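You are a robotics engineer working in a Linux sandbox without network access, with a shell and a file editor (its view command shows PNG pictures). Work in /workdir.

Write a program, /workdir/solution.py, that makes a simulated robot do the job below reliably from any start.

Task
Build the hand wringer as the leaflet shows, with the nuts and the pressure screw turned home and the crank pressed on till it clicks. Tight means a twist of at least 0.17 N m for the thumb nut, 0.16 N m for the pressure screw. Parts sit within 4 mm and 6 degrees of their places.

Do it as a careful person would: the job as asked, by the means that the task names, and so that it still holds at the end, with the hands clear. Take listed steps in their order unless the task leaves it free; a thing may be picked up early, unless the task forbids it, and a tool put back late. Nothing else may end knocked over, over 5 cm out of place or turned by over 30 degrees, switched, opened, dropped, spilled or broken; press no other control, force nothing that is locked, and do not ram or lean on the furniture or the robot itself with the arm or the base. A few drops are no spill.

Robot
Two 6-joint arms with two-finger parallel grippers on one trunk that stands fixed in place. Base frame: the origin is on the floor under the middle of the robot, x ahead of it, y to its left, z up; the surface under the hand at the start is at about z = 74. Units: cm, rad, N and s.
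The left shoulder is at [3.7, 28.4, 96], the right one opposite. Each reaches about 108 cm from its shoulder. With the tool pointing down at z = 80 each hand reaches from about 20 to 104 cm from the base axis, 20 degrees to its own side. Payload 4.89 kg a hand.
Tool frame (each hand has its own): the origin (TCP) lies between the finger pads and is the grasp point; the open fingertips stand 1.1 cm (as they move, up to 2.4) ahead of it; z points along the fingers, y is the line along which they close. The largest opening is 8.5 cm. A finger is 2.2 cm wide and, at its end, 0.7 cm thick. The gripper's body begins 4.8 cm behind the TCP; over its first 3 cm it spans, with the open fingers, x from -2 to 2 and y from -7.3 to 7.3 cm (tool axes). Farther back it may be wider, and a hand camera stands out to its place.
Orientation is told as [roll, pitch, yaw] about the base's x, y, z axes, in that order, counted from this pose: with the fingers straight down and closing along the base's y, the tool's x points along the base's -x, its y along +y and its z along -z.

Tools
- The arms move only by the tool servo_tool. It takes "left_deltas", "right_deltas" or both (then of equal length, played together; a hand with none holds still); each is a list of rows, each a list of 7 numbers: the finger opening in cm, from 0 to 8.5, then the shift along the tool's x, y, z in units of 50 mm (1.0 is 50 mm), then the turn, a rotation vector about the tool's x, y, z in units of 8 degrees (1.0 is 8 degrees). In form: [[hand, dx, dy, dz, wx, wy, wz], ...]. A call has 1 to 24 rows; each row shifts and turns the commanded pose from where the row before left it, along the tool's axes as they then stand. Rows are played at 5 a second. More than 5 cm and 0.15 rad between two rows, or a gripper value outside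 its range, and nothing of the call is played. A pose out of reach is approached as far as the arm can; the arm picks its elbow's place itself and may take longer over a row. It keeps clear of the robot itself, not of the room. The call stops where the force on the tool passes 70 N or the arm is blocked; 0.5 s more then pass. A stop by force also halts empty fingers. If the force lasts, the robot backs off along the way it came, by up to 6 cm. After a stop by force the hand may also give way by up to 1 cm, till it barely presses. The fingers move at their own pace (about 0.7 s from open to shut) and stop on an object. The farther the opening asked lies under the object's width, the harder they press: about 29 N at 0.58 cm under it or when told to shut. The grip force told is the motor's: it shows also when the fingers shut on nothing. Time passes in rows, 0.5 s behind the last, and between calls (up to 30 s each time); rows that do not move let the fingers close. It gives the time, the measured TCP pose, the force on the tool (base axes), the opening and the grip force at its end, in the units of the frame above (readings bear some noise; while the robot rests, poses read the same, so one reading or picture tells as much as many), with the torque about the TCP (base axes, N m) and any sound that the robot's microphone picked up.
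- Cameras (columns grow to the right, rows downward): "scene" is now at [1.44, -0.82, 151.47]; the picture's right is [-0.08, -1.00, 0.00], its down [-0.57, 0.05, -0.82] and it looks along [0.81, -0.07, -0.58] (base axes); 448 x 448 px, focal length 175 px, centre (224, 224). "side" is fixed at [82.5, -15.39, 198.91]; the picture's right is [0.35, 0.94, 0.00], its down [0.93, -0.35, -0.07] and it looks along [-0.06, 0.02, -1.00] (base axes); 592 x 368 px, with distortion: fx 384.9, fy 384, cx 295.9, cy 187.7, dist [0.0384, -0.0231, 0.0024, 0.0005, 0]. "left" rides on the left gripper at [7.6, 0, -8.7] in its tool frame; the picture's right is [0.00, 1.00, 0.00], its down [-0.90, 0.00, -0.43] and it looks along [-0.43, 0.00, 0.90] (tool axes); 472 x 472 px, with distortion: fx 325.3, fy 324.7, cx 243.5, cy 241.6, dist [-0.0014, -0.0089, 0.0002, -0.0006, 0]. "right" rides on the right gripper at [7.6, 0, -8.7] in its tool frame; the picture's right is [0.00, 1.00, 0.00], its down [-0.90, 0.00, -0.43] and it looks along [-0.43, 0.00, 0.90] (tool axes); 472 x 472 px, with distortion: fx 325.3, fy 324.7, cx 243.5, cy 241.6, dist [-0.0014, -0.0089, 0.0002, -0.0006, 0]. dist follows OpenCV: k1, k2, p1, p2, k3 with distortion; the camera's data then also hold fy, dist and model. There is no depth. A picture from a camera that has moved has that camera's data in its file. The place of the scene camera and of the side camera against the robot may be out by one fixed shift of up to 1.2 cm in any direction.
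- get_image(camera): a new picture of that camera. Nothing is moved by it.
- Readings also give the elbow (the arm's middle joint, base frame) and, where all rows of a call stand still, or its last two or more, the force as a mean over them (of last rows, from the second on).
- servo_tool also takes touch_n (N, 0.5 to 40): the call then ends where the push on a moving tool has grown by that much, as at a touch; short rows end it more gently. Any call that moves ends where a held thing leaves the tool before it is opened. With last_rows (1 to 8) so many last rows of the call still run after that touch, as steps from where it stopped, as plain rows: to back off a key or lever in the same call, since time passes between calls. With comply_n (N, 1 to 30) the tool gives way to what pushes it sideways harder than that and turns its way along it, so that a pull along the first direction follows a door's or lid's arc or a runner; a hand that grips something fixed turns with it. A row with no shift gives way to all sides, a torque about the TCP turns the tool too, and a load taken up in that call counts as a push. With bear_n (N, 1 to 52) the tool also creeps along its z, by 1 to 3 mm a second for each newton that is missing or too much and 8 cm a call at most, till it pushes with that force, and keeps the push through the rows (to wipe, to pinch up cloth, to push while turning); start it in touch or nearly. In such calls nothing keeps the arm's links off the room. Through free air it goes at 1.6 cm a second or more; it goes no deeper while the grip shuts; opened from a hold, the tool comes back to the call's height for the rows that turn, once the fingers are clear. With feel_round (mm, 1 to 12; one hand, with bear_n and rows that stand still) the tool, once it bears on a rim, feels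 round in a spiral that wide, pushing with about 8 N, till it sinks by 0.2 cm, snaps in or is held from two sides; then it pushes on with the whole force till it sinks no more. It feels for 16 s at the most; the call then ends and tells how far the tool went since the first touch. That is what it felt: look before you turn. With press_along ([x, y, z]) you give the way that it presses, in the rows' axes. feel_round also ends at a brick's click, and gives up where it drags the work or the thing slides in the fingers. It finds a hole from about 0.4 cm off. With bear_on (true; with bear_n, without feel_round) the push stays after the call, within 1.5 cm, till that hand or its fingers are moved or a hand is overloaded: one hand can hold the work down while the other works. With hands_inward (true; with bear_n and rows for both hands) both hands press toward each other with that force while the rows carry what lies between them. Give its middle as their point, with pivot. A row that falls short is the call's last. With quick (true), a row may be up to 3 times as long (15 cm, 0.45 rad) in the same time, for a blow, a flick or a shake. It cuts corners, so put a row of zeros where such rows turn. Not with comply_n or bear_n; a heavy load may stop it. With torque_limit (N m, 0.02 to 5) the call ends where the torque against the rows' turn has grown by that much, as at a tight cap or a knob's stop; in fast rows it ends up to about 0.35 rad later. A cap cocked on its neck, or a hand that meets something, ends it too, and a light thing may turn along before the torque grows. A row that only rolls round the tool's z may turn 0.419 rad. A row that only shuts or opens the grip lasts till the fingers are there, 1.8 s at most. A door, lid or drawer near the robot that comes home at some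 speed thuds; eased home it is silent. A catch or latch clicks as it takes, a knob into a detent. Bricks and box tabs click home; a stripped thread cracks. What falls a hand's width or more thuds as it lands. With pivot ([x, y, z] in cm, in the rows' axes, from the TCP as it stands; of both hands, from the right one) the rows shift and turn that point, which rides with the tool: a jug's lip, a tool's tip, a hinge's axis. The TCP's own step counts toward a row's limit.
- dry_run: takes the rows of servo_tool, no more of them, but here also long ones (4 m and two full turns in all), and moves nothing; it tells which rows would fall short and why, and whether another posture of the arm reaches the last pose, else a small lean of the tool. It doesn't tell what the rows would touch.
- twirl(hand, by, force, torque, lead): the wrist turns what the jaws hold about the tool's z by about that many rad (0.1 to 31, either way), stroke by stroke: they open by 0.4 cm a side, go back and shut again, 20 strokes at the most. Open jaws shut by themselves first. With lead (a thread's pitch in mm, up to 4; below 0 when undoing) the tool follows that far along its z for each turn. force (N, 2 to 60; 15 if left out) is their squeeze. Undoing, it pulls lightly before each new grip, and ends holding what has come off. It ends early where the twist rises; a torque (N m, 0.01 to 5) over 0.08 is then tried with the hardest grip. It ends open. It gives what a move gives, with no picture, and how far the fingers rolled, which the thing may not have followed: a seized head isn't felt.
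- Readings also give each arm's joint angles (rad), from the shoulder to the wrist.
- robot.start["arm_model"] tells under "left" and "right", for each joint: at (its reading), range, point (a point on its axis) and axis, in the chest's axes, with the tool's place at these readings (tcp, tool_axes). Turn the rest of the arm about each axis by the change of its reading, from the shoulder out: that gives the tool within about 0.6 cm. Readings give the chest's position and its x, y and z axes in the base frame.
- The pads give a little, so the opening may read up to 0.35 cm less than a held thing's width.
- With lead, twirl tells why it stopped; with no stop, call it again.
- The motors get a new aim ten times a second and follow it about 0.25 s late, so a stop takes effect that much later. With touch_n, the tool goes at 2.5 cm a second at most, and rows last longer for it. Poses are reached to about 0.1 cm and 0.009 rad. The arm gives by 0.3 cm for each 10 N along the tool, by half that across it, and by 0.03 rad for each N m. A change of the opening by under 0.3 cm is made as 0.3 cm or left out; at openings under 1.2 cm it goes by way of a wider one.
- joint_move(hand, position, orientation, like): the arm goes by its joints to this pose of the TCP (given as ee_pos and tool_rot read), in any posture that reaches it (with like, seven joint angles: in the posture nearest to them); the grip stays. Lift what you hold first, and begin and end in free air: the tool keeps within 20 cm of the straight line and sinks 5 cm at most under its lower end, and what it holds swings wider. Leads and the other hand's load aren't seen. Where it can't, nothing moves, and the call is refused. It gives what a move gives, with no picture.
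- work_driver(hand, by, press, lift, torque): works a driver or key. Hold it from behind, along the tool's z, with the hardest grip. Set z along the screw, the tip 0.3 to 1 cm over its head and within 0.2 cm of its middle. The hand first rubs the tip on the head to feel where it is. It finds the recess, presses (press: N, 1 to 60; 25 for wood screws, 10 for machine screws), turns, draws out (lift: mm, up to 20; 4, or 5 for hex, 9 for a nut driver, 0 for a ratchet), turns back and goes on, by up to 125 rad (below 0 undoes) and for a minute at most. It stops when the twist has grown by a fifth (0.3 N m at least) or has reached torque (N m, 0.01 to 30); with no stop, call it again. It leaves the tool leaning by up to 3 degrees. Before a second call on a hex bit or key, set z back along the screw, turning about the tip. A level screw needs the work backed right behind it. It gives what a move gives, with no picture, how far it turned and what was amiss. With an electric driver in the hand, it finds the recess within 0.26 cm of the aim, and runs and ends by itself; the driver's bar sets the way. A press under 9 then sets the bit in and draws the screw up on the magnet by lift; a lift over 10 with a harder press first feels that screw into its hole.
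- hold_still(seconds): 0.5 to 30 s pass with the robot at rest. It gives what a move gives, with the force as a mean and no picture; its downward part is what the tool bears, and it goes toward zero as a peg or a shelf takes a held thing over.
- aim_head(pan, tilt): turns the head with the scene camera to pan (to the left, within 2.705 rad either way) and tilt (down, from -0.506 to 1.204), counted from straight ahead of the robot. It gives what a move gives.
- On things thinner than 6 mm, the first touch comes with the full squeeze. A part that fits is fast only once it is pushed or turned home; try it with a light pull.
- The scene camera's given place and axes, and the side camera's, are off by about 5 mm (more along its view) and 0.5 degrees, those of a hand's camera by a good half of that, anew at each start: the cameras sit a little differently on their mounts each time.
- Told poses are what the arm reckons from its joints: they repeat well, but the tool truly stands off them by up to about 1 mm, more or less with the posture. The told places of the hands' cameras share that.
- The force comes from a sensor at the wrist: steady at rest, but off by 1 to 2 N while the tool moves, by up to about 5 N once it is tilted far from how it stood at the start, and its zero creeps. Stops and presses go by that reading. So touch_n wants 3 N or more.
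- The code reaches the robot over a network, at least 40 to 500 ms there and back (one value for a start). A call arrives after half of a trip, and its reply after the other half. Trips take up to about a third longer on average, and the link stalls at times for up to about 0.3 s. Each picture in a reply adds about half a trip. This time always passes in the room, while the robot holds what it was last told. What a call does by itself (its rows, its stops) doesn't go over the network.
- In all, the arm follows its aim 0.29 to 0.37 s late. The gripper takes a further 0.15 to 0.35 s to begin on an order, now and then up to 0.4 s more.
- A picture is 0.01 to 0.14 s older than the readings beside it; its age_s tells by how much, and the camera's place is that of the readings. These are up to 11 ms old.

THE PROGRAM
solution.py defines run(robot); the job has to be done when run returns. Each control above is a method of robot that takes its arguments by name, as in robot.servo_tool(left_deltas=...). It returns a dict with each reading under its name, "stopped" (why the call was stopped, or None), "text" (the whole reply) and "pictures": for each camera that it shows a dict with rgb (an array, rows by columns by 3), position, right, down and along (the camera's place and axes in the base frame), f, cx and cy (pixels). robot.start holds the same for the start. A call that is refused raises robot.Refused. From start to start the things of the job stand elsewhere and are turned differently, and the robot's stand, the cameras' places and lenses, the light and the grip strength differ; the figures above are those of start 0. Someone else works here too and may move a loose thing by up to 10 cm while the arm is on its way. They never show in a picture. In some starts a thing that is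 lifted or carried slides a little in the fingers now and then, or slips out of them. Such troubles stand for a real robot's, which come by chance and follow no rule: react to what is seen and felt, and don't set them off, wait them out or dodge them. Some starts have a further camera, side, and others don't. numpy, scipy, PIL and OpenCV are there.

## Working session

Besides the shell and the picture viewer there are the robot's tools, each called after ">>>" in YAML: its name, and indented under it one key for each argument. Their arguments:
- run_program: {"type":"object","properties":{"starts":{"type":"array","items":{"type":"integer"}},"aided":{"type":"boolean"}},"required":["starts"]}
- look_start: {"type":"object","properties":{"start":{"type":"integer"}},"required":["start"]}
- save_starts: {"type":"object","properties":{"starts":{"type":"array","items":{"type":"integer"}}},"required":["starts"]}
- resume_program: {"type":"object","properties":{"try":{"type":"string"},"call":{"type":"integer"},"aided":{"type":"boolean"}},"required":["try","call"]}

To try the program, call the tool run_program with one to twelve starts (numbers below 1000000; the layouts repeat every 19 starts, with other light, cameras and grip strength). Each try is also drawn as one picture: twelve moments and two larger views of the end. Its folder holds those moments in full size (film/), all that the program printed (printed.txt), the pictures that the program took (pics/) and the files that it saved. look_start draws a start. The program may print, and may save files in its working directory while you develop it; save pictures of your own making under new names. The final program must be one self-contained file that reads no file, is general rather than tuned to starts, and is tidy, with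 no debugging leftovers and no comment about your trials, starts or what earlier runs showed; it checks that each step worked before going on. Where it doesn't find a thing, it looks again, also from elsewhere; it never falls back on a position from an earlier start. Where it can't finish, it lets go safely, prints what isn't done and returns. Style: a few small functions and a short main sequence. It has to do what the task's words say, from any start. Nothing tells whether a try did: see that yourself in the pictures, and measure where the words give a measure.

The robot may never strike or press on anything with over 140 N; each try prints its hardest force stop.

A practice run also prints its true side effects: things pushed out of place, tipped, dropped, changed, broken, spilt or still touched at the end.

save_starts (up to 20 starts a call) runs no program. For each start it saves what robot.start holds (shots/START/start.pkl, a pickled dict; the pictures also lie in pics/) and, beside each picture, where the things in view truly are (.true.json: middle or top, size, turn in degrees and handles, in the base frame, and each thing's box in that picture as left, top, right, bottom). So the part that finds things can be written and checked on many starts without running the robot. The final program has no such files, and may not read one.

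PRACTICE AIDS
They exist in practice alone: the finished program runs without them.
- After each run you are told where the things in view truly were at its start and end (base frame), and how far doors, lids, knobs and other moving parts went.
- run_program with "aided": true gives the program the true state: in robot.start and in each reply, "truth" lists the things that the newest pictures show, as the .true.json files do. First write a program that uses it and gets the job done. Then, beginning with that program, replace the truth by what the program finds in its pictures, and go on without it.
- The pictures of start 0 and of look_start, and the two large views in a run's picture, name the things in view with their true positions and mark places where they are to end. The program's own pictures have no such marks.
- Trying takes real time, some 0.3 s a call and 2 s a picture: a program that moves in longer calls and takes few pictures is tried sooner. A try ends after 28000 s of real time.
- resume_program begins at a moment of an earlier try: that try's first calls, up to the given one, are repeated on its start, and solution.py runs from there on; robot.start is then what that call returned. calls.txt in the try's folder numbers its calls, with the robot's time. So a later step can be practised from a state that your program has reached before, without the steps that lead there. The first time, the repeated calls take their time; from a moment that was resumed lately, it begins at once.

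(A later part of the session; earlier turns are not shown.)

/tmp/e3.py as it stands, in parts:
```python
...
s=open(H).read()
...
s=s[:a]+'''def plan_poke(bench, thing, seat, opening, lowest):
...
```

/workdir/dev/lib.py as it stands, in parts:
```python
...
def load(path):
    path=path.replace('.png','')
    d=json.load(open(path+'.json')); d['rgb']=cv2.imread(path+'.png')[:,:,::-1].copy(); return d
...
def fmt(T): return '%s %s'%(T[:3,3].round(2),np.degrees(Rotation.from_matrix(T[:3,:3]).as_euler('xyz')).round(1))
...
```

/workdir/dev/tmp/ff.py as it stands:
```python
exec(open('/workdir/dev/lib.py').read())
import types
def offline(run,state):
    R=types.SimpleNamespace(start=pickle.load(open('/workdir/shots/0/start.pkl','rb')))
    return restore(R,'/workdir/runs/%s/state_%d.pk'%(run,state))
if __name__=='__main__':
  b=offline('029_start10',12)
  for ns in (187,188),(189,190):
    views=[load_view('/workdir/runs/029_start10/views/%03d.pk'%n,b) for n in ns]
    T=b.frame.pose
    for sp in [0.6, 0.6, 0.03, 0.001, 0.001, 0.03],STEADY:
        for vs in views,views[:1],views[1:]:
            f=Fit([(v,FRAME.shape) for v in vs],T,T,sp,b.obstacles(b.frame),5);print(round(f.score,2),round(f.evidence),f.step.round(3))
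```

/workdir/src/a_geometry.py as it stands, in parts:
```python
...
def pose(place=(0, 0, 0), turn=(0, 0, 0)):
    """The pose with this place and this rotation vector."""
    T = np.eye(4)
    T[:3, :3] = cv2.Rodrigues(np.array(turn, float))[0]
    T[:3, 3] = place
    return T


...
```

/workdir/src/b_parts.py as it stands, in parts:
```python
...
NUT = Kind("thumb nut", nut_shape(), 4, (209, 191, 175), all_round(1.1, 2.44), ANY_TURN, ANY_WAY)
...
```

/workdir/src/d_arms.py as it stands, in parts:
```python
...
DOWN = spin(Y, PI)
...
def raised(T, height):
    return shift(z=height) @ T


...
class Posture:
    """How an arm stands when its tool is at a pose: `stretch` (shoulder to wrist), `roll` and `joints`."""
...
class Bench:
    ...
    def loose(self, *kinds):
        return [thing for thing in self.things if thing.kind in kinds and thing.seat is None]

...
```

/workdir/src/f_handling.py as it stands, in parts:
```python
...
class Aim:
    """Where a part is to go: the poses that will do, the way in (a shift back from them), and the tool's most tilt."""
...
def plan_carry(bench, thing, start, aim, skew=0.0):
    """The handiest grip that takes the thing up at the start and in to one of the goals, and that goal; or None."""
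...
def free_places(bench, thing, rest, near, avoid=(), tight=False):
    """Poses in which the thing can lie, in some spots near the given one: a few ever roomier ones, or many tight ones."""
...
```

```bash
cd /workdir; ls shots | tr '\n' ' '; python3 - <<'E'
import glob,pickle,numpy as np,collections
d=collections.defaultdict(dict)
for f in sorted(glob.glob('runs/*/state_2.pk')):
    n=int(f.split('start')[-1].split('/')[0])
    try: s=pickle.load(open(f,'rb'))
    except Exception as e: continue
    for name,T,seat in s['things']:
        if name=='frame': d[n%19][n]=(*T[:2,3].round(1).tolist(),round(float(np.degrees(np.arctan2(T[1,0],T[0,0])))))
for k in sorted(d): print(k,d[k])
E
cat dev/mock.py; cat dev/par.sh
```

```text
0 1 10 11 12 13 14 15 16 17 18 2 3 4 5 6 7 8 9 0 {0: (88.0, -12.0, 89), 19: (87.9, -12.2, 89), 38: (88.0, -12.1, -91)}
1 {1: (68.6, 2.5, -88), 39: (68.7, 2.4, 92)}
2 {2: (70.7, -18.8, 92), 21: (70.7, -18.7, 92), 40: (70.8, -18.6, -88)}
3 {3: (83.0, -18.5, -84), 41: (83.1, -18.3, 96)}
4 {4: (82.7, -18.1, -98), 42: (83.0, -18.2, -98)}
5 {5: (67.5, -8.7, -91), 43: (67.5, -8.7, 89)}
6 {6: (77.9, -24.0, -2), 25: (78.0, -23.9, 178), 44: (77.8, -23.9, -2)}
7 {7: (74.5, 2.4, -88), 26: (74.3, 2.2, -88), 45: (74.4, 2.4, 92)}
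8 {8: (71.6, -22.2, -177), 27: (71.8, -22.1, -177), 46: (71.8, -22.2, 3)}
9 {9: (68.9, 1.5, 92), 47: (69.0, 1.4, -88)}
10 {10: (88.6, -5.8, -90), 29: (88.7, -5.8, -90), 48: (88.8, -5.8, -90)}
11 {11: (71.2, -12.6, 91), 30: (71.3, -12.4, -89), 49: (71.2, -12.7, -89)}
12 {12: (83.5, -18.0, -93)}
13 {13: (78.1, -17.6, 91)}
14 {14: (87.1, -6.9, -85), 33: (86.9, -6.8, -85)}
15 {15: (84.4, -14.7, 87), 34: (84.4, -14.8, -93)}
16 {16: (80.1, -13.7, -90), 35: (80.1, -13.9, -90)}
17 {17: (81.4, -4.1, -90), 36: (81.3, -4.0, -90)}
18 {18: (68.4, 1.5, 84), 37: (68.5, 1.5, 85)}
"kinematic mock: plans the whole job on a surveyed layout"
exec(open('/workdir/dev/lib.py').read())
import copy,types,traceback
V='-v' in sys.argv
class Mock:
    class Refused(Exception): pass
    def __init__(s):
        s.start=pickle.load(open('/workdir/shots/0/start.pkl','rb'));s.T={n:pose((42,58*k,110),.3*k*Z)@DOWN for n,k in (('left',1),('right',-1))};s.open={'left':8.5,'right':8.5};s.block={'left':0,'right':0};s.t=0;s.calls=0;s.pics=0
        s.start.update(s.reply())
    def reply(s,**kw):
        r=dict(stopped=None,time_s=round(s.t,1));s.calls+=1
        for n,T in s.T.items():
            r[n+'_ee_pos']=T[:3,3];r[n+'_tool_rot']=Rotation.from_matrix((T@inv(DOWN))[:3,:3]).as_euler('xyz');r[n+'_opening']=max(s.open[n],s.block[n])
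            r[n+'_wrist_force']=r[n+'_torque']=np.zeros(3);r[n+'_grasp_force']=0
        return {**r,**kw}
    def servo_tool(s,left_deltas=None,right_deltas=None,**o):
        for n,rows in (('left',left_deltas),('right',right_deltas)):
            for r in rows or ():
                d,w=np.array(r[1:4])*5,np.radians(np.array(r[4:])*8)
                roll=np.abs(d).max()<1e-6 and np.abs(w[:2]).max()<1e-6
                assert 0<=r[0]<=8.5 and np.linalg.norm(d)<=5 and np.linalg.norm(w)<=(.419 if roll else .15),r
                s.T[n]=s.T[n]@pose(d,w);s.open[n]=r[0];check(n)
        assert 1<=len(left_deltas or right_deltas)<=24
        s.t+=.2*len(left_deltas or right_deltas)+.9;return s.reply()
    def twirl(s,hand,**k): s.t+=160;s.open[hand]=3.2;return s.reply(**{'stopped':'twist','fingers rolled':37})
def check(n):
    h=B.hands[n=='right'];T=R.T[n];P=Posture(h.side,T)
    if not P.sound: WORST.append((-9,STEP,n,'unsound',round(P.stretch,1),round(P.roll,2)))
    if not FAST and 'within' not in STEP:
        for t in B.things:
            if t is not h.held:
                c=clearance([(hand_shape(round(max(R.open[n],R.block[n]),1)),T)],[(t.shape,B.place_of(t))],.1)
                if c<-.25 and t is not BUSY[0]: WORST.append((round(c,2),STEP,n,t.kind.name))
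def note(*a):
    if V and a[0] in ('carry','poke','crank released at','stopover','frame plan'): print('  ',*a)
    elif a[0]=='stopover': print('   stop',a[1],a[3],end=';')
    elif a[0]=='frame plan' and a[1]!=a[3]: print('   frame',a[1].split(']')[0],a[3].split(']')[0],a[4])
    elif a[0]=='crank released at': print('   crank',a[1].split('[')[2].split()[0])
log=show=truth=save=lambda *a,**k:None
def look(self):
    R.t+=1.5;R.pics+=1;return types.SimpleNamespace(tool=self.pose,opening=self.width)
Hand.look=look
def sight(bench,thing,views,spread): return types.SimpleNamespace(pose=bench.place_of(thing),score=.6,end_score=.6,evidence=99,step=np.zeros(6))
def sight_held(hand,view): hand.held.pose=hand.pose@hand.hold;return True
Fit=lambda *a,**k:types.SimpleNamespace(step=np.zeros(6),score=1)
def find_frame(bench): pass
def look_again(bench,t): pass
_close=close_on
def close_on(hand,take,grip,thing,way=-Z):
    BUSY[0]=thing;R.block[hand.name]=span(grip.width,grip.skew)-.15;_close(hand,take,grip,thing,way)
_lg=let_go
def let_go(hand,*a,**k):
    _lg(hand,*a,**k);R.block[hand.name]=0
def press(hand,goal,way,limit,done):
    hand.move(goal,1);B.reply['heard']='snap';return 0
_pb=push_bearing
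def push_bearing(b,t,*a): BUSY[0]=t;_pb(b,t,*a)
_wind=wind;_ss=screw_stroke
def screw_stroke(b,h,sc,slow):
    R.block[h.name]=5.2;_ss(b,h,sc,slow);R.block[h.name]=0;return sc.seat[2,3]<18.5
_bring=bring
def bring(*a,**k):
    h,s=_bring(*a,**k);B.reply['stopped']='touch';return h,s
def plot(B,title):
    im=np.full((330,560,3),255,np.uint8);px=lambda p:np.int32(np.c_[(60-p[:,1])*3.8,(120-p[:,0])*3.8])
    cv2.polylines(im,[px(B.rim)],True,(150,150,150))
    for t in B.things:
        if t.seat is None:
            c=px(apply(t.pose,t.shape.corners));cv2.polylines(im,[cv2.convexHull(c)],True,(0,0,0) if t.kind not in (NUT,SCREW,CRANK) else (0,0,255));cv2.putText(im,t.kind.name.split()[-1][:3],tuple(c.mean(0).astype(int)),0,.35,(200,0,0))
    cv2.putText(im,title,(5,15),0,.5,(0,0,0));return im
K={k.name:k for k in globals().values() if isinstance(k,Kind)}
FAST='-f' in sys.argv
for s in [int(a) for a in sys.argv[1:] if a[0]!='-']:
    R=Mock();B=Bench(R);th,B.rim=pickle.load(open('/workdir/dev/tmp/lay_%d.pk'%s,'rb'))[:2]
    B.things=[Thing(K[n],T) for n,T in th];B.frame=B.loose(FRAME)[0];WORST=[];BUSY=[None]
    for t in B.loose(SCREW):
        if abs(t.pose[2,2])<.5: t.pose=t.pose@BAR_DOWN[int(os.environ.get('ROLL',0))]
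    yaw=np.radians([o['yaw'] for o in json.load(open(glob.glob('/workdir/shots/%d/pics/*scene.true.json'%s)[0]))['things'] if 'frame' in o['name']][0])
    if abs(wrap(yaw_of(B.frame.pose)-yaw))>1: B.frame.pose=B.frame.pose@spin(Z,PI)
    print('layout',s);t0=time.time()
    for STEP,step,*args in STEPS[3:]+[('end',clear_hands)]:
        t1=time.time();R.block={'left':0,'right':0}
        try: globals()[step.__name__](B,*args)
        except Trouble as e:
            print('   FAIL',STEP,e);cv2.imwrite('/workdir/dev/tmp/fail_%d.png'%s,plot(B,'%d %s'%(s,STEP)))
            pickle.dump(([(t.kind.name,t.pose,t.seat) for t in B.things],B.rim),open('/workdir/dev/tmp/fail_%d.pk'%s,'wb'));break
        except Exception: traceback.print_exc(file=sys.stdout);break
        if time.time()-t1>15: print('   slow',STEP,round(time.time()-t1))
    seen=set()
    for w in sorted(WORST):
        if w[1:4] not in seen: seen.add(w[1:4]);print('   hit',w)
    print('   sim',round(R.t),'calls',R.calls,'pics',R.pics,'cpu',round(time.time()-t0))
#!/bin/bash
# par.sh script args... : run script once per arg, 2 at a time, outputs kept together
s=$1; shift
printf '%s\n' "$@" | OMP_NUM_THREADS=1 OPENBLAS_NUM_THREADS=1 xargs -P2 -I{} sh -c "python3 $s {} > /tmp/par_\$\$.txt 2>&1; cat /tmp/par_\$\$.txt; rm /tmp/par_\$\$.txt"
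```

```bash
cd /workdir; cat src/a_geometry.py src/b_parts.py
```

```text
import contextlib
import functools
import itertools

import cv2
import numpy as np
from scipy.spatial import ConvexHull
from scipy.spatial.transform import Rotation

X, Y, Z = np.eye(3)
PI = np.pi


# ---------------------------------------------------------------- poses (4 x 4 matrices, cm and rad)

def pose(place=(0, 0, 0), turn=(0, 0, 0)):
    """The pose with this place and this rotation vector."""
    T = np.eye(4)
    T[:3, :3] = cv2.Rodrigues(np.array(turn, float))[0]
    T[:3, 3] = place
    return T


def shift(x=0.0, y=0.0, z=0.0):
    return pose((x, y, z))


def spin(axis, angle):
    return pose(turn=angle * axis)


def inv(T):
    out = np.eye(4)
    out[:3, :3] = T[:3, :3].T
    out[:3, 3] = -T[:3, :3].T @ T[:3, 3]
    return out


def apply(T, points):
    return np.asarray(points, float) @ T[:3, :3].T + T[:3, 3]


def turn_of(T):
    return Rotation.from_matrix(T[:3, :3]).as_rotvec()


def yaw_of(T):
    return np.arctan2(T[1, 0], T[0, 0])


def wrap(angle, period=2 * PI):
    return (angle + period / 2) % period - period / 2


def unit(v):
    return v / np.maximum(np.linalg.norm(v, axis=-1, keepdims=True), 1e-12)


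def gap(A, B):
    """The distance and the angle between two poses."""
    return np.linalg.norm(A[:3, 3] - B[:3, 3]), np.linalg.norm(turn_of(inv(A) @ B))


# ---------------------------------------------------------------- shapes

def box(xs, ys, zs):
    return np.array(list(itertools.product(xs, ys, zs)), float)


def prism(axis, span, outline):
    """An outline in the two other axes, drawn out along an axis (0, 1 or 2)."""
    return np.array([np.insert(np.array(p, float), axis, s) for s in span for p in outline])


def lathe(axis, profile, centre=(0, 0), sides=24):
    """A round piece about an axis from (radius, height) pairs."""
    a = np.arange(sides) * 2 * PI / sides
    circle = np.c_[np.cos(a), np.sin(a)]
    return np.vstack([prism(axis, [h], r * circle + centre) for r, h in profile])


def mirrored(pieces, *axes):
    for axis in axes:
        pieces = pieces + [p * (1 - 2 * np.eye(3)[axis]) for p in pieces]
    return pieces


class Shape:
    """A rigid thing: convex pieces, flat rings drawn on them (holes, rims) and points along all edges.

    An edge is sharp where the cosine between its faces is under `crease`; the others show only in outline.
    On a `shiny` thing the faces that mirror the table hardly stand out from it.
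    """

    def __init__(self, pieces, rings=(), step=0.25, crease=0.9, shiny=False):
        self.corners, self.shiny = np.vstack(list(pieces) + list(rings)), shiny
        self.low, self.high = self.corners.min(0), self.corners.max(0)
        self.centre = (self.low + self.high) / 2
        self.radius = np.linalg.norm(self.corners - self.centre, axis=1).max()
        self.planes, edges, first = [], [], 0
        for piece in pieces:
            hull = ConvexHull(piece)
            self.planes.append(np.unique(hull.equations.round(5), axis=0))
            for f, g in ((f, g) for f, near in enumerate(hull.neighbors) for g in near if f < g):
                n, m = hull.equations[[f, g], :3]
                if n @ m < 0.9995:
                    edges.append((*(np.intersect1d(*hull.simplices[[f, g]]) + first), n, m, n @ m < crease, False))
            first += len(piece)
        for ring in rings:
            n = unit(np.cross(ring[1] - ring[0], ring[2] - ring[0]))
            edges += [(first + k, first + (k + 1) % len(ring), n, -n, True, True) for k in range(len(ring))]
            first += len(ring)
        self.all_planes, self.firsts = np.vstack(self.planes), np.cumsum([0, *map(len, self.planes[:-1])])
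        self.sample_edges(*map(np.array, zip(*edges)), step)
        inner = np.random.default_rng(0).uniform(self.low, self.high, (1000, 3))
        self.inner = inner[self.depth(inner) > 0.05][:60]
        probes = np.vstack([self.corners, self.points, self.inner[:20]])
        self.probes = probes[np.unique(np.round(probes / 0.5), axis=0, return_index=True)[1]]

    def sample_edges(self, i, j, n, m, sharp, drawn, step):
        run = self.corners[j] - self.corners[i]
        length = np.linalg.norm(run, axis=1)
        count = np.ceil(length / step).astype(int)
        e = np.repeat(np.arange(len(i)), count)
        t = np.concatenate([(np.arange(c) + 0.5) / c for c in count])
        points, along = self.corners[i[e]] + t[:, None] * run[e], unit(run)[e]
        side = np.cross(along, n[e])
        angles = np.arange(16) * PI / 8 + 0.1
        filled = sum(self.depth(points + 0.02 * (np.cos(a) * n[e] + np.sin(a) * side)) > 0 for a in angles)
        own = np.arccos(np.clip(np.sum(n[e] * m[e], 1), -1, 1)) < 0.46
        keep = drawn[e] | ((filled < 15) & (own | ~np.isin(filled, (8, 9))))
        e = e[keep]
        self.points, self.along, self.faces = points[keep], along[keep], np.array([n[e], m[e]])
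        self.sharp, self.drawn, self.length = sharp[e], drawn[e], (length / count)[e]
        self.ends, self.t = (i[e], j[e]), t[keep]  # dev

    def resting(self, turn):
        """The pose of the shape, turned by a rotation vector, lying on the plane z = 0 with its middle over the origin."""
        T = pose(turn=turn)
        return shift(*-apply(T, self.centre)[:2], -apply(T, self.corners)[:, 2].min()) @ T

    def depth(self, points):
        """How far points lie inside (below zero: about how far outside)."""
        outside = self.all_planes[:, :3] @ points.T + self.all_planes[:, 3:]
        return -np.maximum.reduceat(outside, self.firsts).min(0)

    def distance(self, points, within):
        """About how far the nearest of the points is from the shape, if that is less than `within`."""
        near = np.all((points > self.low - within) & (points < self.high + within), axis=1)
        return min(within, -self.depth(points[near]).max()) if near.any() else within

    def hit(self, eye, rays, slack=0.0):
        """How far rays from the eye go till they meet the shape, and the normals of the faces that they meet."""
        lengths, normals = np.full(len(rays), np.inf), np.zeros_like(rays)
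        for p in self.planes:
            slope = rays @ p[:, :3].T
            t = -(p[:, :3] @ eye + p[:, 3] + slack) / np.where(np.abs(slope) < 1e-9, 1e-9, slope)
            entries, leave = np.where(slope < 0, t, 0), np.where(slope >= 0, t, 1e9).min(1)
            first = entries.max(1) < np.minimum(leave, lengths)
            lengths[first], normals[first] = entries[first].max(1), p[entries[first].argmax(1), :3]
        return lengths, normals

    def hides(self, eye, points, slack=0.04):
        """Which points are hidden from the eye by this shape (all in its own axes)."""
        rays = points - eye
        reach = np.linalg.norm(rays, axis=1)
        rays = rays / reach[:, None]
        hidden = np.zeros(len(points), bool)
        near = np.flatnonzero(np.linalg.norm(np.cross(rays, self.centre - eye), axis=1) < self.radius)
        if len(near):
            hidden[near] = self.hit(eye, rays[near], slack)[0] < reach[near]
        return hidden

    def facing(self, eye):
        """The edge points that would show from the eye if nothing stood in the way."""
        a, b = np.sum(self.faces * (eye - self.points), axis=2) > 0
        return np.flatnonzero((a != b) | (self.sharp & a))


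def clearance(these, those, within=3.0):
    """The least distance between two lists of (shape, pose), if that is less than `within`."""
    for (a, A), (b, B) in itertools.product(these, those):
        between = inv(B) @ A
        if np.linalg.norm(apply(between, a.centre) - b.centre) < a.radius + b.radius + within:
            within = b.distance(apply(between, a.probes), within)
            within = a.distance(apply(inv(between), b.probes), within)
    return within


# ---------------------------------------------------------------- the shapes of the parts and of the hand
# A part's axes are the frame's once it is fitted: x toward the crank, y to the back, z up.

def ring(axis, radius, height, centre=(0, 0)):
    return lathe(axis, [(radius, height)], centre)


def frame_shape():
    post = np.vstack([box((10.2, 12.2), (1.55, 3.35), (1.45, 18.78)), box((10.4, 12.0), (1.75, 3.15), (19.18,))])
    stud = lathe(2, [(0.29, 19.18), (0.29, 21.8)], (11.2, 2.45), 12)
    bracket = prism(0, (10.6, 11.8), [(3.35, 8.25), (8.3, 8.25), (8.3, 7.47), (3.35, 4.2)])
    gusset = prism(0, (10.6, 11.8), [(3.35, 1.45), (6.57, 1.45), (3.35, 6.9)])
    pin = lathe(2, [(0.33, 8.25), (0.33, 9.46)], (11.2, 6.2), 12)
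    sill = box((10.2, 12.2), (-1.55, 1.55), (1.45, 6.9))
    side_rib = prism(0, (-6.05, 6.05), [(2.9, 1.45), (3.29, 1.45), (3.29, 2.07)])
    end_rib = prism(1, (-1.78, 1.78), [(8.6, 1.45), (9.24, 1.45), (9.24, 2.07)])
    base = [box((-13.5, 13.5), (-7, 7), (0.42, 1.45)), box((-8, 8), (-2, 2), (0, 0.42))]
    return Shape(base + mirrored([post, stud, bracket, gusset, pin], 0, 1)
                 + mirrored([sill, end_rib], 0) + mirrored([side_rib], 1))


def bearing_shape(height, groove_over, groove_under):
    low, high = 0.6 * groove_under, height - 0.6 * groove_over
    cheek = [(1.5, 0), (1.5, height), (0.63 + 0.3 * groove_over, height), (0.63, high + 0.17 * groove_over),
             (0.63, low - 0.2 * groove_under), (0.63 + 0.3 * groove_under, 0)]
    return Shape([box((-1.46, 1.46), (-0.63, 0.63), (low, high))] + mirrored([prism(0, (-1.46, 1.46), cheek)], 1)
                 + mirrored([box((1.05, 1.46), (1.5, 2.1), (0, height))], 0, 1), step=0.15)


def pan_shape():
    def rim(a, b, r, z):
        turns = [(k * PI / 2 + t, k) for k in range(4) for t in np.linspace(0, PI / 2, 5)]
        return np.array([((a - r) * (1, -1, -1, 1)[k] + r * np.cos(t), (b - r) * (1, 1, -1, -1)[k] + r * np.sin(t), z)
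                         for t, k in turns])
    return Shape([np.vstack([rim(8.5, 2.8, 0.55, 1.8), rim(8.38, 2.69, 0.55, 0)])], [rim(8.22, 2.52, 0.35, 1.8)])


def roller_shape(crank_end):
    return Shape([lathe(0, [(1.75, -8), (1.9, -7.85), (1.9, 7.85), (1.75, 8)]), lathe(0, [(0.83, -9.6), (0.83, 9.6)]),
                  lathe(0, [(0.55, -13.1), (0.55, crank_end)])])


def leaflet_shape():
    card = prism(0, (-21.1, 21.1), [(-9.4, 0), (-7.4, 0), (6.0, 27.5)])
    return Shape([card, box((-21.1, 21.1), (-9.3, 9.6), (0, 0.1))], step=0.5)


def cradle_shape():
    saddle = [box((5.0, 6.6), ys, (0, top)) for ys, top in (((0, 6.3), 0.77), ((0, 1.4), 2.7), ((5.2, 6.3), 2.7))]
    return Shape(mirrored(mirrored(saddle, 0) + [box((-7.2, 7.2), (2.35, 3.15), (0, 0.7))], 1), step=0.5)


def spring_shape():
    back = [(0, 2.6), (2.2, 2.6), (5.0, 2.27), (7.46, 1.68), (9.6, 1.0), (13.13, 1.0)]
    leaf = [prism(1, (-1.3, 1.3), [a, b, (b[0], b[1] - 0.48), (a[0], a[1] - 0.48)]) for a, b in zip(back, back[1:])]
    hook = prism(1, (-1.3, 1.3), [(13.13, 1.0), (13.38, 0.7), (13.38, 0), (13.15, 0), (13.1, 0.52)])
    return Shape(mirrored(leaf + [hook], 0) + [lathe(2, [(0.3, 2.6), (0.3, 3.2)], sides=12)])


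def bridge_shape():
    arm = prism(1, (-1.4, 1.4), [(0, 0), (0, 1.85), (9.8, 1.2), (9.8, 0)])
    return Shape(mirrored([box((9.8, 12.6), (-3.6, 3.6), (0, 1.2)), arm], 0) + [lathe(2, [(1.8, 0), (1.8, 2.0)])],
                 mirrored([ring(2, 0.44, 1.2, (11.2, 2.45))], 0, 1) + [ring(2, 0.69, 2.0)])


def board_shape():
    return Shape([box((-12.4, 12.4), (-2.2, 2.2), (0, 1.1))], mirrored([ring(2, 0.57, 1.1, (11.2, 0))], 0))


def nut_shape():
    return Shape([lathe(2, [(1.22, 0.4), (1.22, 1.5)]), lathe(2, [(0.97, 0), (0.97, 0.4)])],
                 [ring(2, 0.3, 1.5), ring(2, 0.36, 0)], 0.15, shiny=True)


def screw_shape():
    bar = np.vstack([box((-x, x), (-y, y), (5.22 - z, 5.22 + z))
                     for x, y, z in ((2.53, 0.23, 0.52), (2.3, 0.46, 0.52), (2.3, 0.23, 0.75))])
    return Shape([bar, lathe(2, [(0.88, 4.02), (0.88, 5.78)]),
                  lathe(2, [(0.3, 0), (0.46, 0.3), (0.46, 4.02)], sides=16)], step=0.15, crease=0.4)


def crank_shape():
    handle = lathe(0, [(0.85, 0.5), (1.09, 1.45), (1.09, 4.65), (0.64, 5.5)], (0, -6))
    return Shape([lathe(0, [(1.05, -1.7), (1.05, 0.5)]), box((-0.5, 0.5), (-0.6, 0.6), (-6, 0)),
                  lathe(0, [(0.89, -0.5), (0.89, 0.5)], (0, -6)), handle], [ring(0, 0.77, -1.7)], 0.15)


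def knuckle(opening):
    """The y and z of a finger's knuckle in the tool's axes."""
    out = opening / 2 - 0.57
    return 1.32 + out, np.sqrt(5.749 ** 2 - out ** 2) - 7.75


def fingertip(opening):
    """How far the fingertips stand ahead of the TCP."""
    return knuckle(opening)[1] + 4.45


@functools.lru_cache(maxsize=None)
def hand_shape(opening, camera=True):
    y, z = knuckle(opening)
    pad = box((-1.1, 1.1), (opening / 2, opening / 2 + 0.8), (z + 0.7, z + 4.45))
    finger = prism(0, (-1.35, 1.35), [(y - 0.6, z - 0.5), (y - 0.55, z + 0.7), (y, z + 3.2), (y + 0.55, z + 3.0),
                                      (y + 2.4, z - 0.3), (y + 2.3, z - 1.2)])
    links = prism(0, (-1.95, 1.95), [(0.7, -7.8), (y - 0.6, z + 0.2), (y, z + 0.6), (y + 0.6, z + 0.2),
                                     (y + 2.4, z - 0.6), (6.8, -6.4), (6.8, -9.2), (3, -9.2)])
    body = [box((-3, 3), (-3.9, 3.9), (-9, -6.4)), lathe(2, [(5.7, -14.5), (5.7, -8.2)], sides=12),
            lathe(2, [(4.3, -20), (4.3, -14.5)], sides=8)]
    return Shape(mirrored([pad, finger, links], 1) + body + camera * [box((3, 9.6), (-2.2, 2.2), (-12.5, -7.7))],
                 step=0.5)


def pads_shape(opening):
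    """Just those edges of the two pads that the hand's camera sees sharply."""
    y, z = opening / 2, knuckle(opening)[1] + 0.7
    pads = Shape(mirrored([box((-1.1, 1.1), (y + 0.15, y + 0.66), (z, z + 3.41)),
                           box((-1.1, 1.1), (y, y + 0.15), (z, z + 3.76))], 1), step=0.1)
    side, ahead = np.abs(pads.points[:, 1]) - y, pads.points[:, 2] - z
    strip = (side > 0.14) & (pads.points[:, 0] > 1.09) & (ahead < 3.42)
    far_edge = (side < 0.01) & (pads.points[:, 0] < -1.09) & (ahead > 0.1) & (ahead < 3.1)
    tip = (side < 0.01) & (np.abs(pads.points[:, 0]) < 0.55) & (ahead > 3.7)
    pads.length = pads.length * (strip | far_edge | tip)
    return pads


UPRIGHT, ON_SIDE, ON_END, OVERTURNED = 0 * X, PI / 2 * X, PI / 2 * Y, PI * X


class Kind:
    """A kind of thing.

    `colour` is how it looks on a table top of the colour WOOD. `rests` are the ways it may lie; it is laid out in
    one of the first `usual` of them, raised by `lift`. `pinches` are the ways to hold it, the best first, each as a
    point, the line along which the pads close, and the width there. `alike` are the turns after which it fits its
    seat as before.
    """

    def __init__(self, name, shape, count, colour, pinches=(), alike=(), rests=(UPRIGHT,), usual=1, lift=0.0):
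        self.name, self.shape, self.count, self.colour = name, shape, count, colour
        self.pinches, self.alike, self.rests = pinches, alike, [shape.resting(turn) for turn in rests]
        self.usual_rests = [shift(z=lift) @ rest for rest in self.rests[:usual]]


def turns(axis, count):
    return [spin(axis, 2 * PI * k / count) for k in range(count)]


def pinches(points, axis, width):
    return [(np.array(point, float), axis, width) for point in points]


def along(xs, z, width):
    return pinches([(x, 0, z) for x in xs], Y, width)


def all_round(z, width):
    return [(z * Z, turn[:3, 0], width) for turn in turns(Z, 12)[:6]]


def bearing(name, colour, height, grooves, grip_at):
    return Kind(name, bearing_shape(height, *grooves), 2, colour,
                pinches([(0, 0, grip_at)], X, 2.92) + pinches([(0, 0, height / 2)], Y, 4.2), HALF_TURNS,
                (UPRIGHT, ON_SIDE, ON_END, OVERTURNED)[:4 - all(grooves)])


WOOD, BASE_TOP = (225, 170, 110), 1.45
HALF_TURNS, ANY_TURN, ROLLS = turns(Z, 2), turns(Z, 12), [spin(X, 0.2 * k) for k in range(-3, 4)]
ANY_WAY, BAR_DOWN = (UPRIGHT, ON_SIDE, OVERTURNED), (spin(Z, 0.17), spin(Z, -0.17))
FRAME = Kind("frame", frame_shape(), 1, (74, 97, 75), pinches(box((-11.2, 11.2), (-6.4, 6.4), (7.5,)), X, 1.2))
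TABLE_TOP = Shape([box((-36, 36), (-66, 66), (-3, 0))], step=1.0)
LEAFLET = Kind("leaflet", leaflet_shape(), 1, (196, 177, 151))
STAND = Kind("screw stand", Shape([lathe(2, [(2.4, 0), (2.4, 2.38)])], [ring(2, 0.61, 2.38)]), 1, (193, 142, 91))
CRADLE = Kind("roller cradle", cradle_shape(), 1, WOOD)
PAN = Kind("drip pan", pan_shape(), 1, (231, 214, 191), along((0, -2, 2, -6, 6), 1.65, 5.55), HALF_TURNS, ANY_WAY)
BRONZE = bearing("bronze bearing", (185, 134, 48), 1.8, (True, False), 1.2)
MIDDLE = bearing("middle bearing", (219, 173, 118), 3.8, (True, True), 2.8)
TOP = bearing("top bearing", (90, 80, 72), 2.2, (False, True), 1.8)
DRIVE_ROLLER = Kind("drive roller", roller_shape(15.6), 1, (171, 161, 150), along((0.3, -0.7, 1.3), -0.3, 3.8), ROLLS,
                    lift=0.77)
TOP_ROLLER = Kind("top roller", roller_shape(13.1), 1, (245, 224, 190), along((0, -1, 1), -0.3, 3.8),
                  [a @ b for a in HALF_TURNS for b in ROLLS], lift=0.77)
SPRING = Kind("leaf spring", spring_shape(), 1, (74, 68, 67),
              along((0, -1.7, 1.7, -3.4, 3.4), 2.0, 2.6) + pinches([(-1.6, 0, 2.36), (1.6, 0, 2.36)], Z, 0.48), HALF_TURNS, ANY_WAY)
CUP = Kind("thrust cup", Shape([lathe(2, [(1.19, 0), (1.19, 1.38)])], [ring(2, 0.36, 0)], 0.15), 1, (198, 150, 60),
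           all_round(1.05, 2.38), ANY_TURN, ANY_WAY)
BRIDGE = Kind("bridge", bridge_shape(), 1, (102, 130, 102), along((0,), 1.1, 3.6) + along((-3.2, 3.2), 1.0, 2.8), HALF_TURNS, ANY_WAY)
NUT = Kind("thumb nut", nut_shape(), 4, (209, 191, 175), all_round(1.1, 2.44), ANY_TURN, ANY_WAY)
SCREW = Kind("pressure screw", screw_shape(), 1, (82, 72, 64),
             [(z * Z, roll[:3, 0], 0.9) for z in (2.6, 2.0) for roll in BAR_DOWN] + pinches([(0, 0, 5.4)], Y, 1.76)
             + pinches([(-2.1, 0, 5.21), (2.1, 0, 5.21)], Z, 1.48), ANY_TURN,
             [turn_of(pose(turn=ON_SIDE) @ roll) for roll in BAR_DOWN] + [UPRIGHT], 3)
BOARD = Kind("feed board", board_shape(), 2, (252, 212, 156), along((0, -3, 3, -9, 9), 0.95, 4.4), HALF_TURNS)
CRANK = Kind("crank", crank_shape(), 1, (164, 146, 100),
             pinches([(0, 0, -3.3), (0, 0, -2.6)], X, 1.0) + pinches([(2.6, 0, -6)], Z, 2.18),
             [spin(X, 0.2 * k) for k in range(-8, 9)], (ON_SIDE, -ON_SIDE, 0.2 * Y - ON_END), 2)
CRANK_HANDLE = np.array([3.6, 0, -6]), Y, 2.18
WORK_ROOM = Shape([box((-15, 25), (-9.5, 9.5), (1.2, 20))], step=1.0)
BRASS = BRONZE, CUP
PARTS = [PAN, BRONZE, DRIVE_ROLLER, MIDDLE, TOP_ROLLER, TOP, SPRING, CUP, BRIDGE, NUT, SCREW, BOARD, CRANK]
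```

```bash
cd /workdir; cat > dev/tmp/r39.py <<'E'
exec(open('/workdir/dev/tmp/ff.py').read().split("if __name__")[0])
b=offline('034_start39',19)
t=min(b.loose(NUT),key=lambda t:t.pose[0,3])
carry=plan_carry(b,t,t.pose,Aim(list(free_places(b,t,NUT.rests[1],t.pose[:2,3])),4*Z))
g=carry[0];T=raised(t.pose@g.tool,6.7);print(g.hand.name,g.lean,fmt(T),T[:3,2].round(2))
print(Posture(-1,T).joints.round(1))
P=pose((42, 58, b.table + 36), 0.3 * Z) @ DOWN
print(Posture(1,P).joints.round(1))
print(b.robot.start['arm_model']['left'])
E
python3 dev/tmp/r39.py; grep -n "would meet" runs/03[0-4]*/log.txt runs/02*/log.txt | grep -v 034_start39 | cut -c1-260 | head -20; grep -n "169[0-9]\.\|172[0-9]\." runs/034_start39/calls.txt | cut -c1-200 | head; grep -c "out of reach" runs/03[0-4]*/log.txt | grep -v ":0"
```

```text
right -0.8 [39.57 29.26 83.46] [-180.    45.8  174.6] [ 0.71 -0.07 -0.7 ]
[[ 22.3  30.9 100.3]
 [ 20.4  26.5  98.8]
 [ 18.6  22.1  97.4]
 [ 24.7  19.5  97.4]
 [ 30.9  16.9  97.4]
 [ 28.5  11.2 102.4]
 [ 26.1   5.4 107.5]
 [ 23.7  -0.3 112.5]]
[[ 42.   58.  134.2]
 [ 38.4  54.5 134.2]
 [ 34.8  51.1 134.2]
 [ 30.1  55.9 134.2]
 [ 25.5  60.7 134.2]
 [ 19.7  55.2 134.7]
 [ 14.   49.7 135.2]
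 [  8.2  44.1 135.8]]
{'at': [0.16738, 0.00611, 0.0, 1.71932, 1.72508, 1.57115, 0.16633], 'range': [[-2.96706, 2.96706], [-1.65806, 1.95477], [0.0, 0.0], [0.03491, 2.86234], [-1.15192, 4.76475], [-2.96706, 2.96706], [-3.05433, 3.05433]], 'point': [[6.0, 42.0, 0.0], [3.7, 28.39, 0.0], [3.7, 28.39, 0.0], [6.14, 41.27, 42.5], [44.33, 34.81, 36.46], [42.21, 22.29, 36.46], [52.07, 20.63, 26.46]], 'axis': [[0.0, 0.0, -1.0], [0.1666, 0.986, 0.0], [0.0, 0.0, 0.0], [0.1666, 0.986, 0.0], [-0.1666, -0.986, 0.0], [0.986, -0.1666, -0.0003], [0.0003, -0.0004, 1.0]], 'slides': [False, False, False, False, False, False, False], 'tcp': [52.07, 20.63, 12.26], 'tool_axes': [[-1.0, 0.0011, 0.0003], [0.0011, 1.0, 0.0004], [-0.0003, 0.0004, -1.0]]}
runs/029_start5/log.txt:793:  1703.5 r 5 rows {'touch_n': 5} at [ 39.33 -12.23  78.67] err [-0.01  0.03  0.88] F [-0.1  2.4 -1.2] T [-0.27 -0.09 -0.18] open 1.59/0.48 grip 41  {'right hand out of reach, approached as far as the arm can': "row 4 (row 4: the arm
619:619 1691.5 s servo_tool
620:620 1697.3 s servo_tool
621:621 1698.5 s servo_tool
628:628 1721.1 s servo_tool
629:629 1722.4 s hold_still
630:630 1722.7 s get_image
631:631 1727.9 s servo_tool
runs/034_start39/log.txt:9
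```

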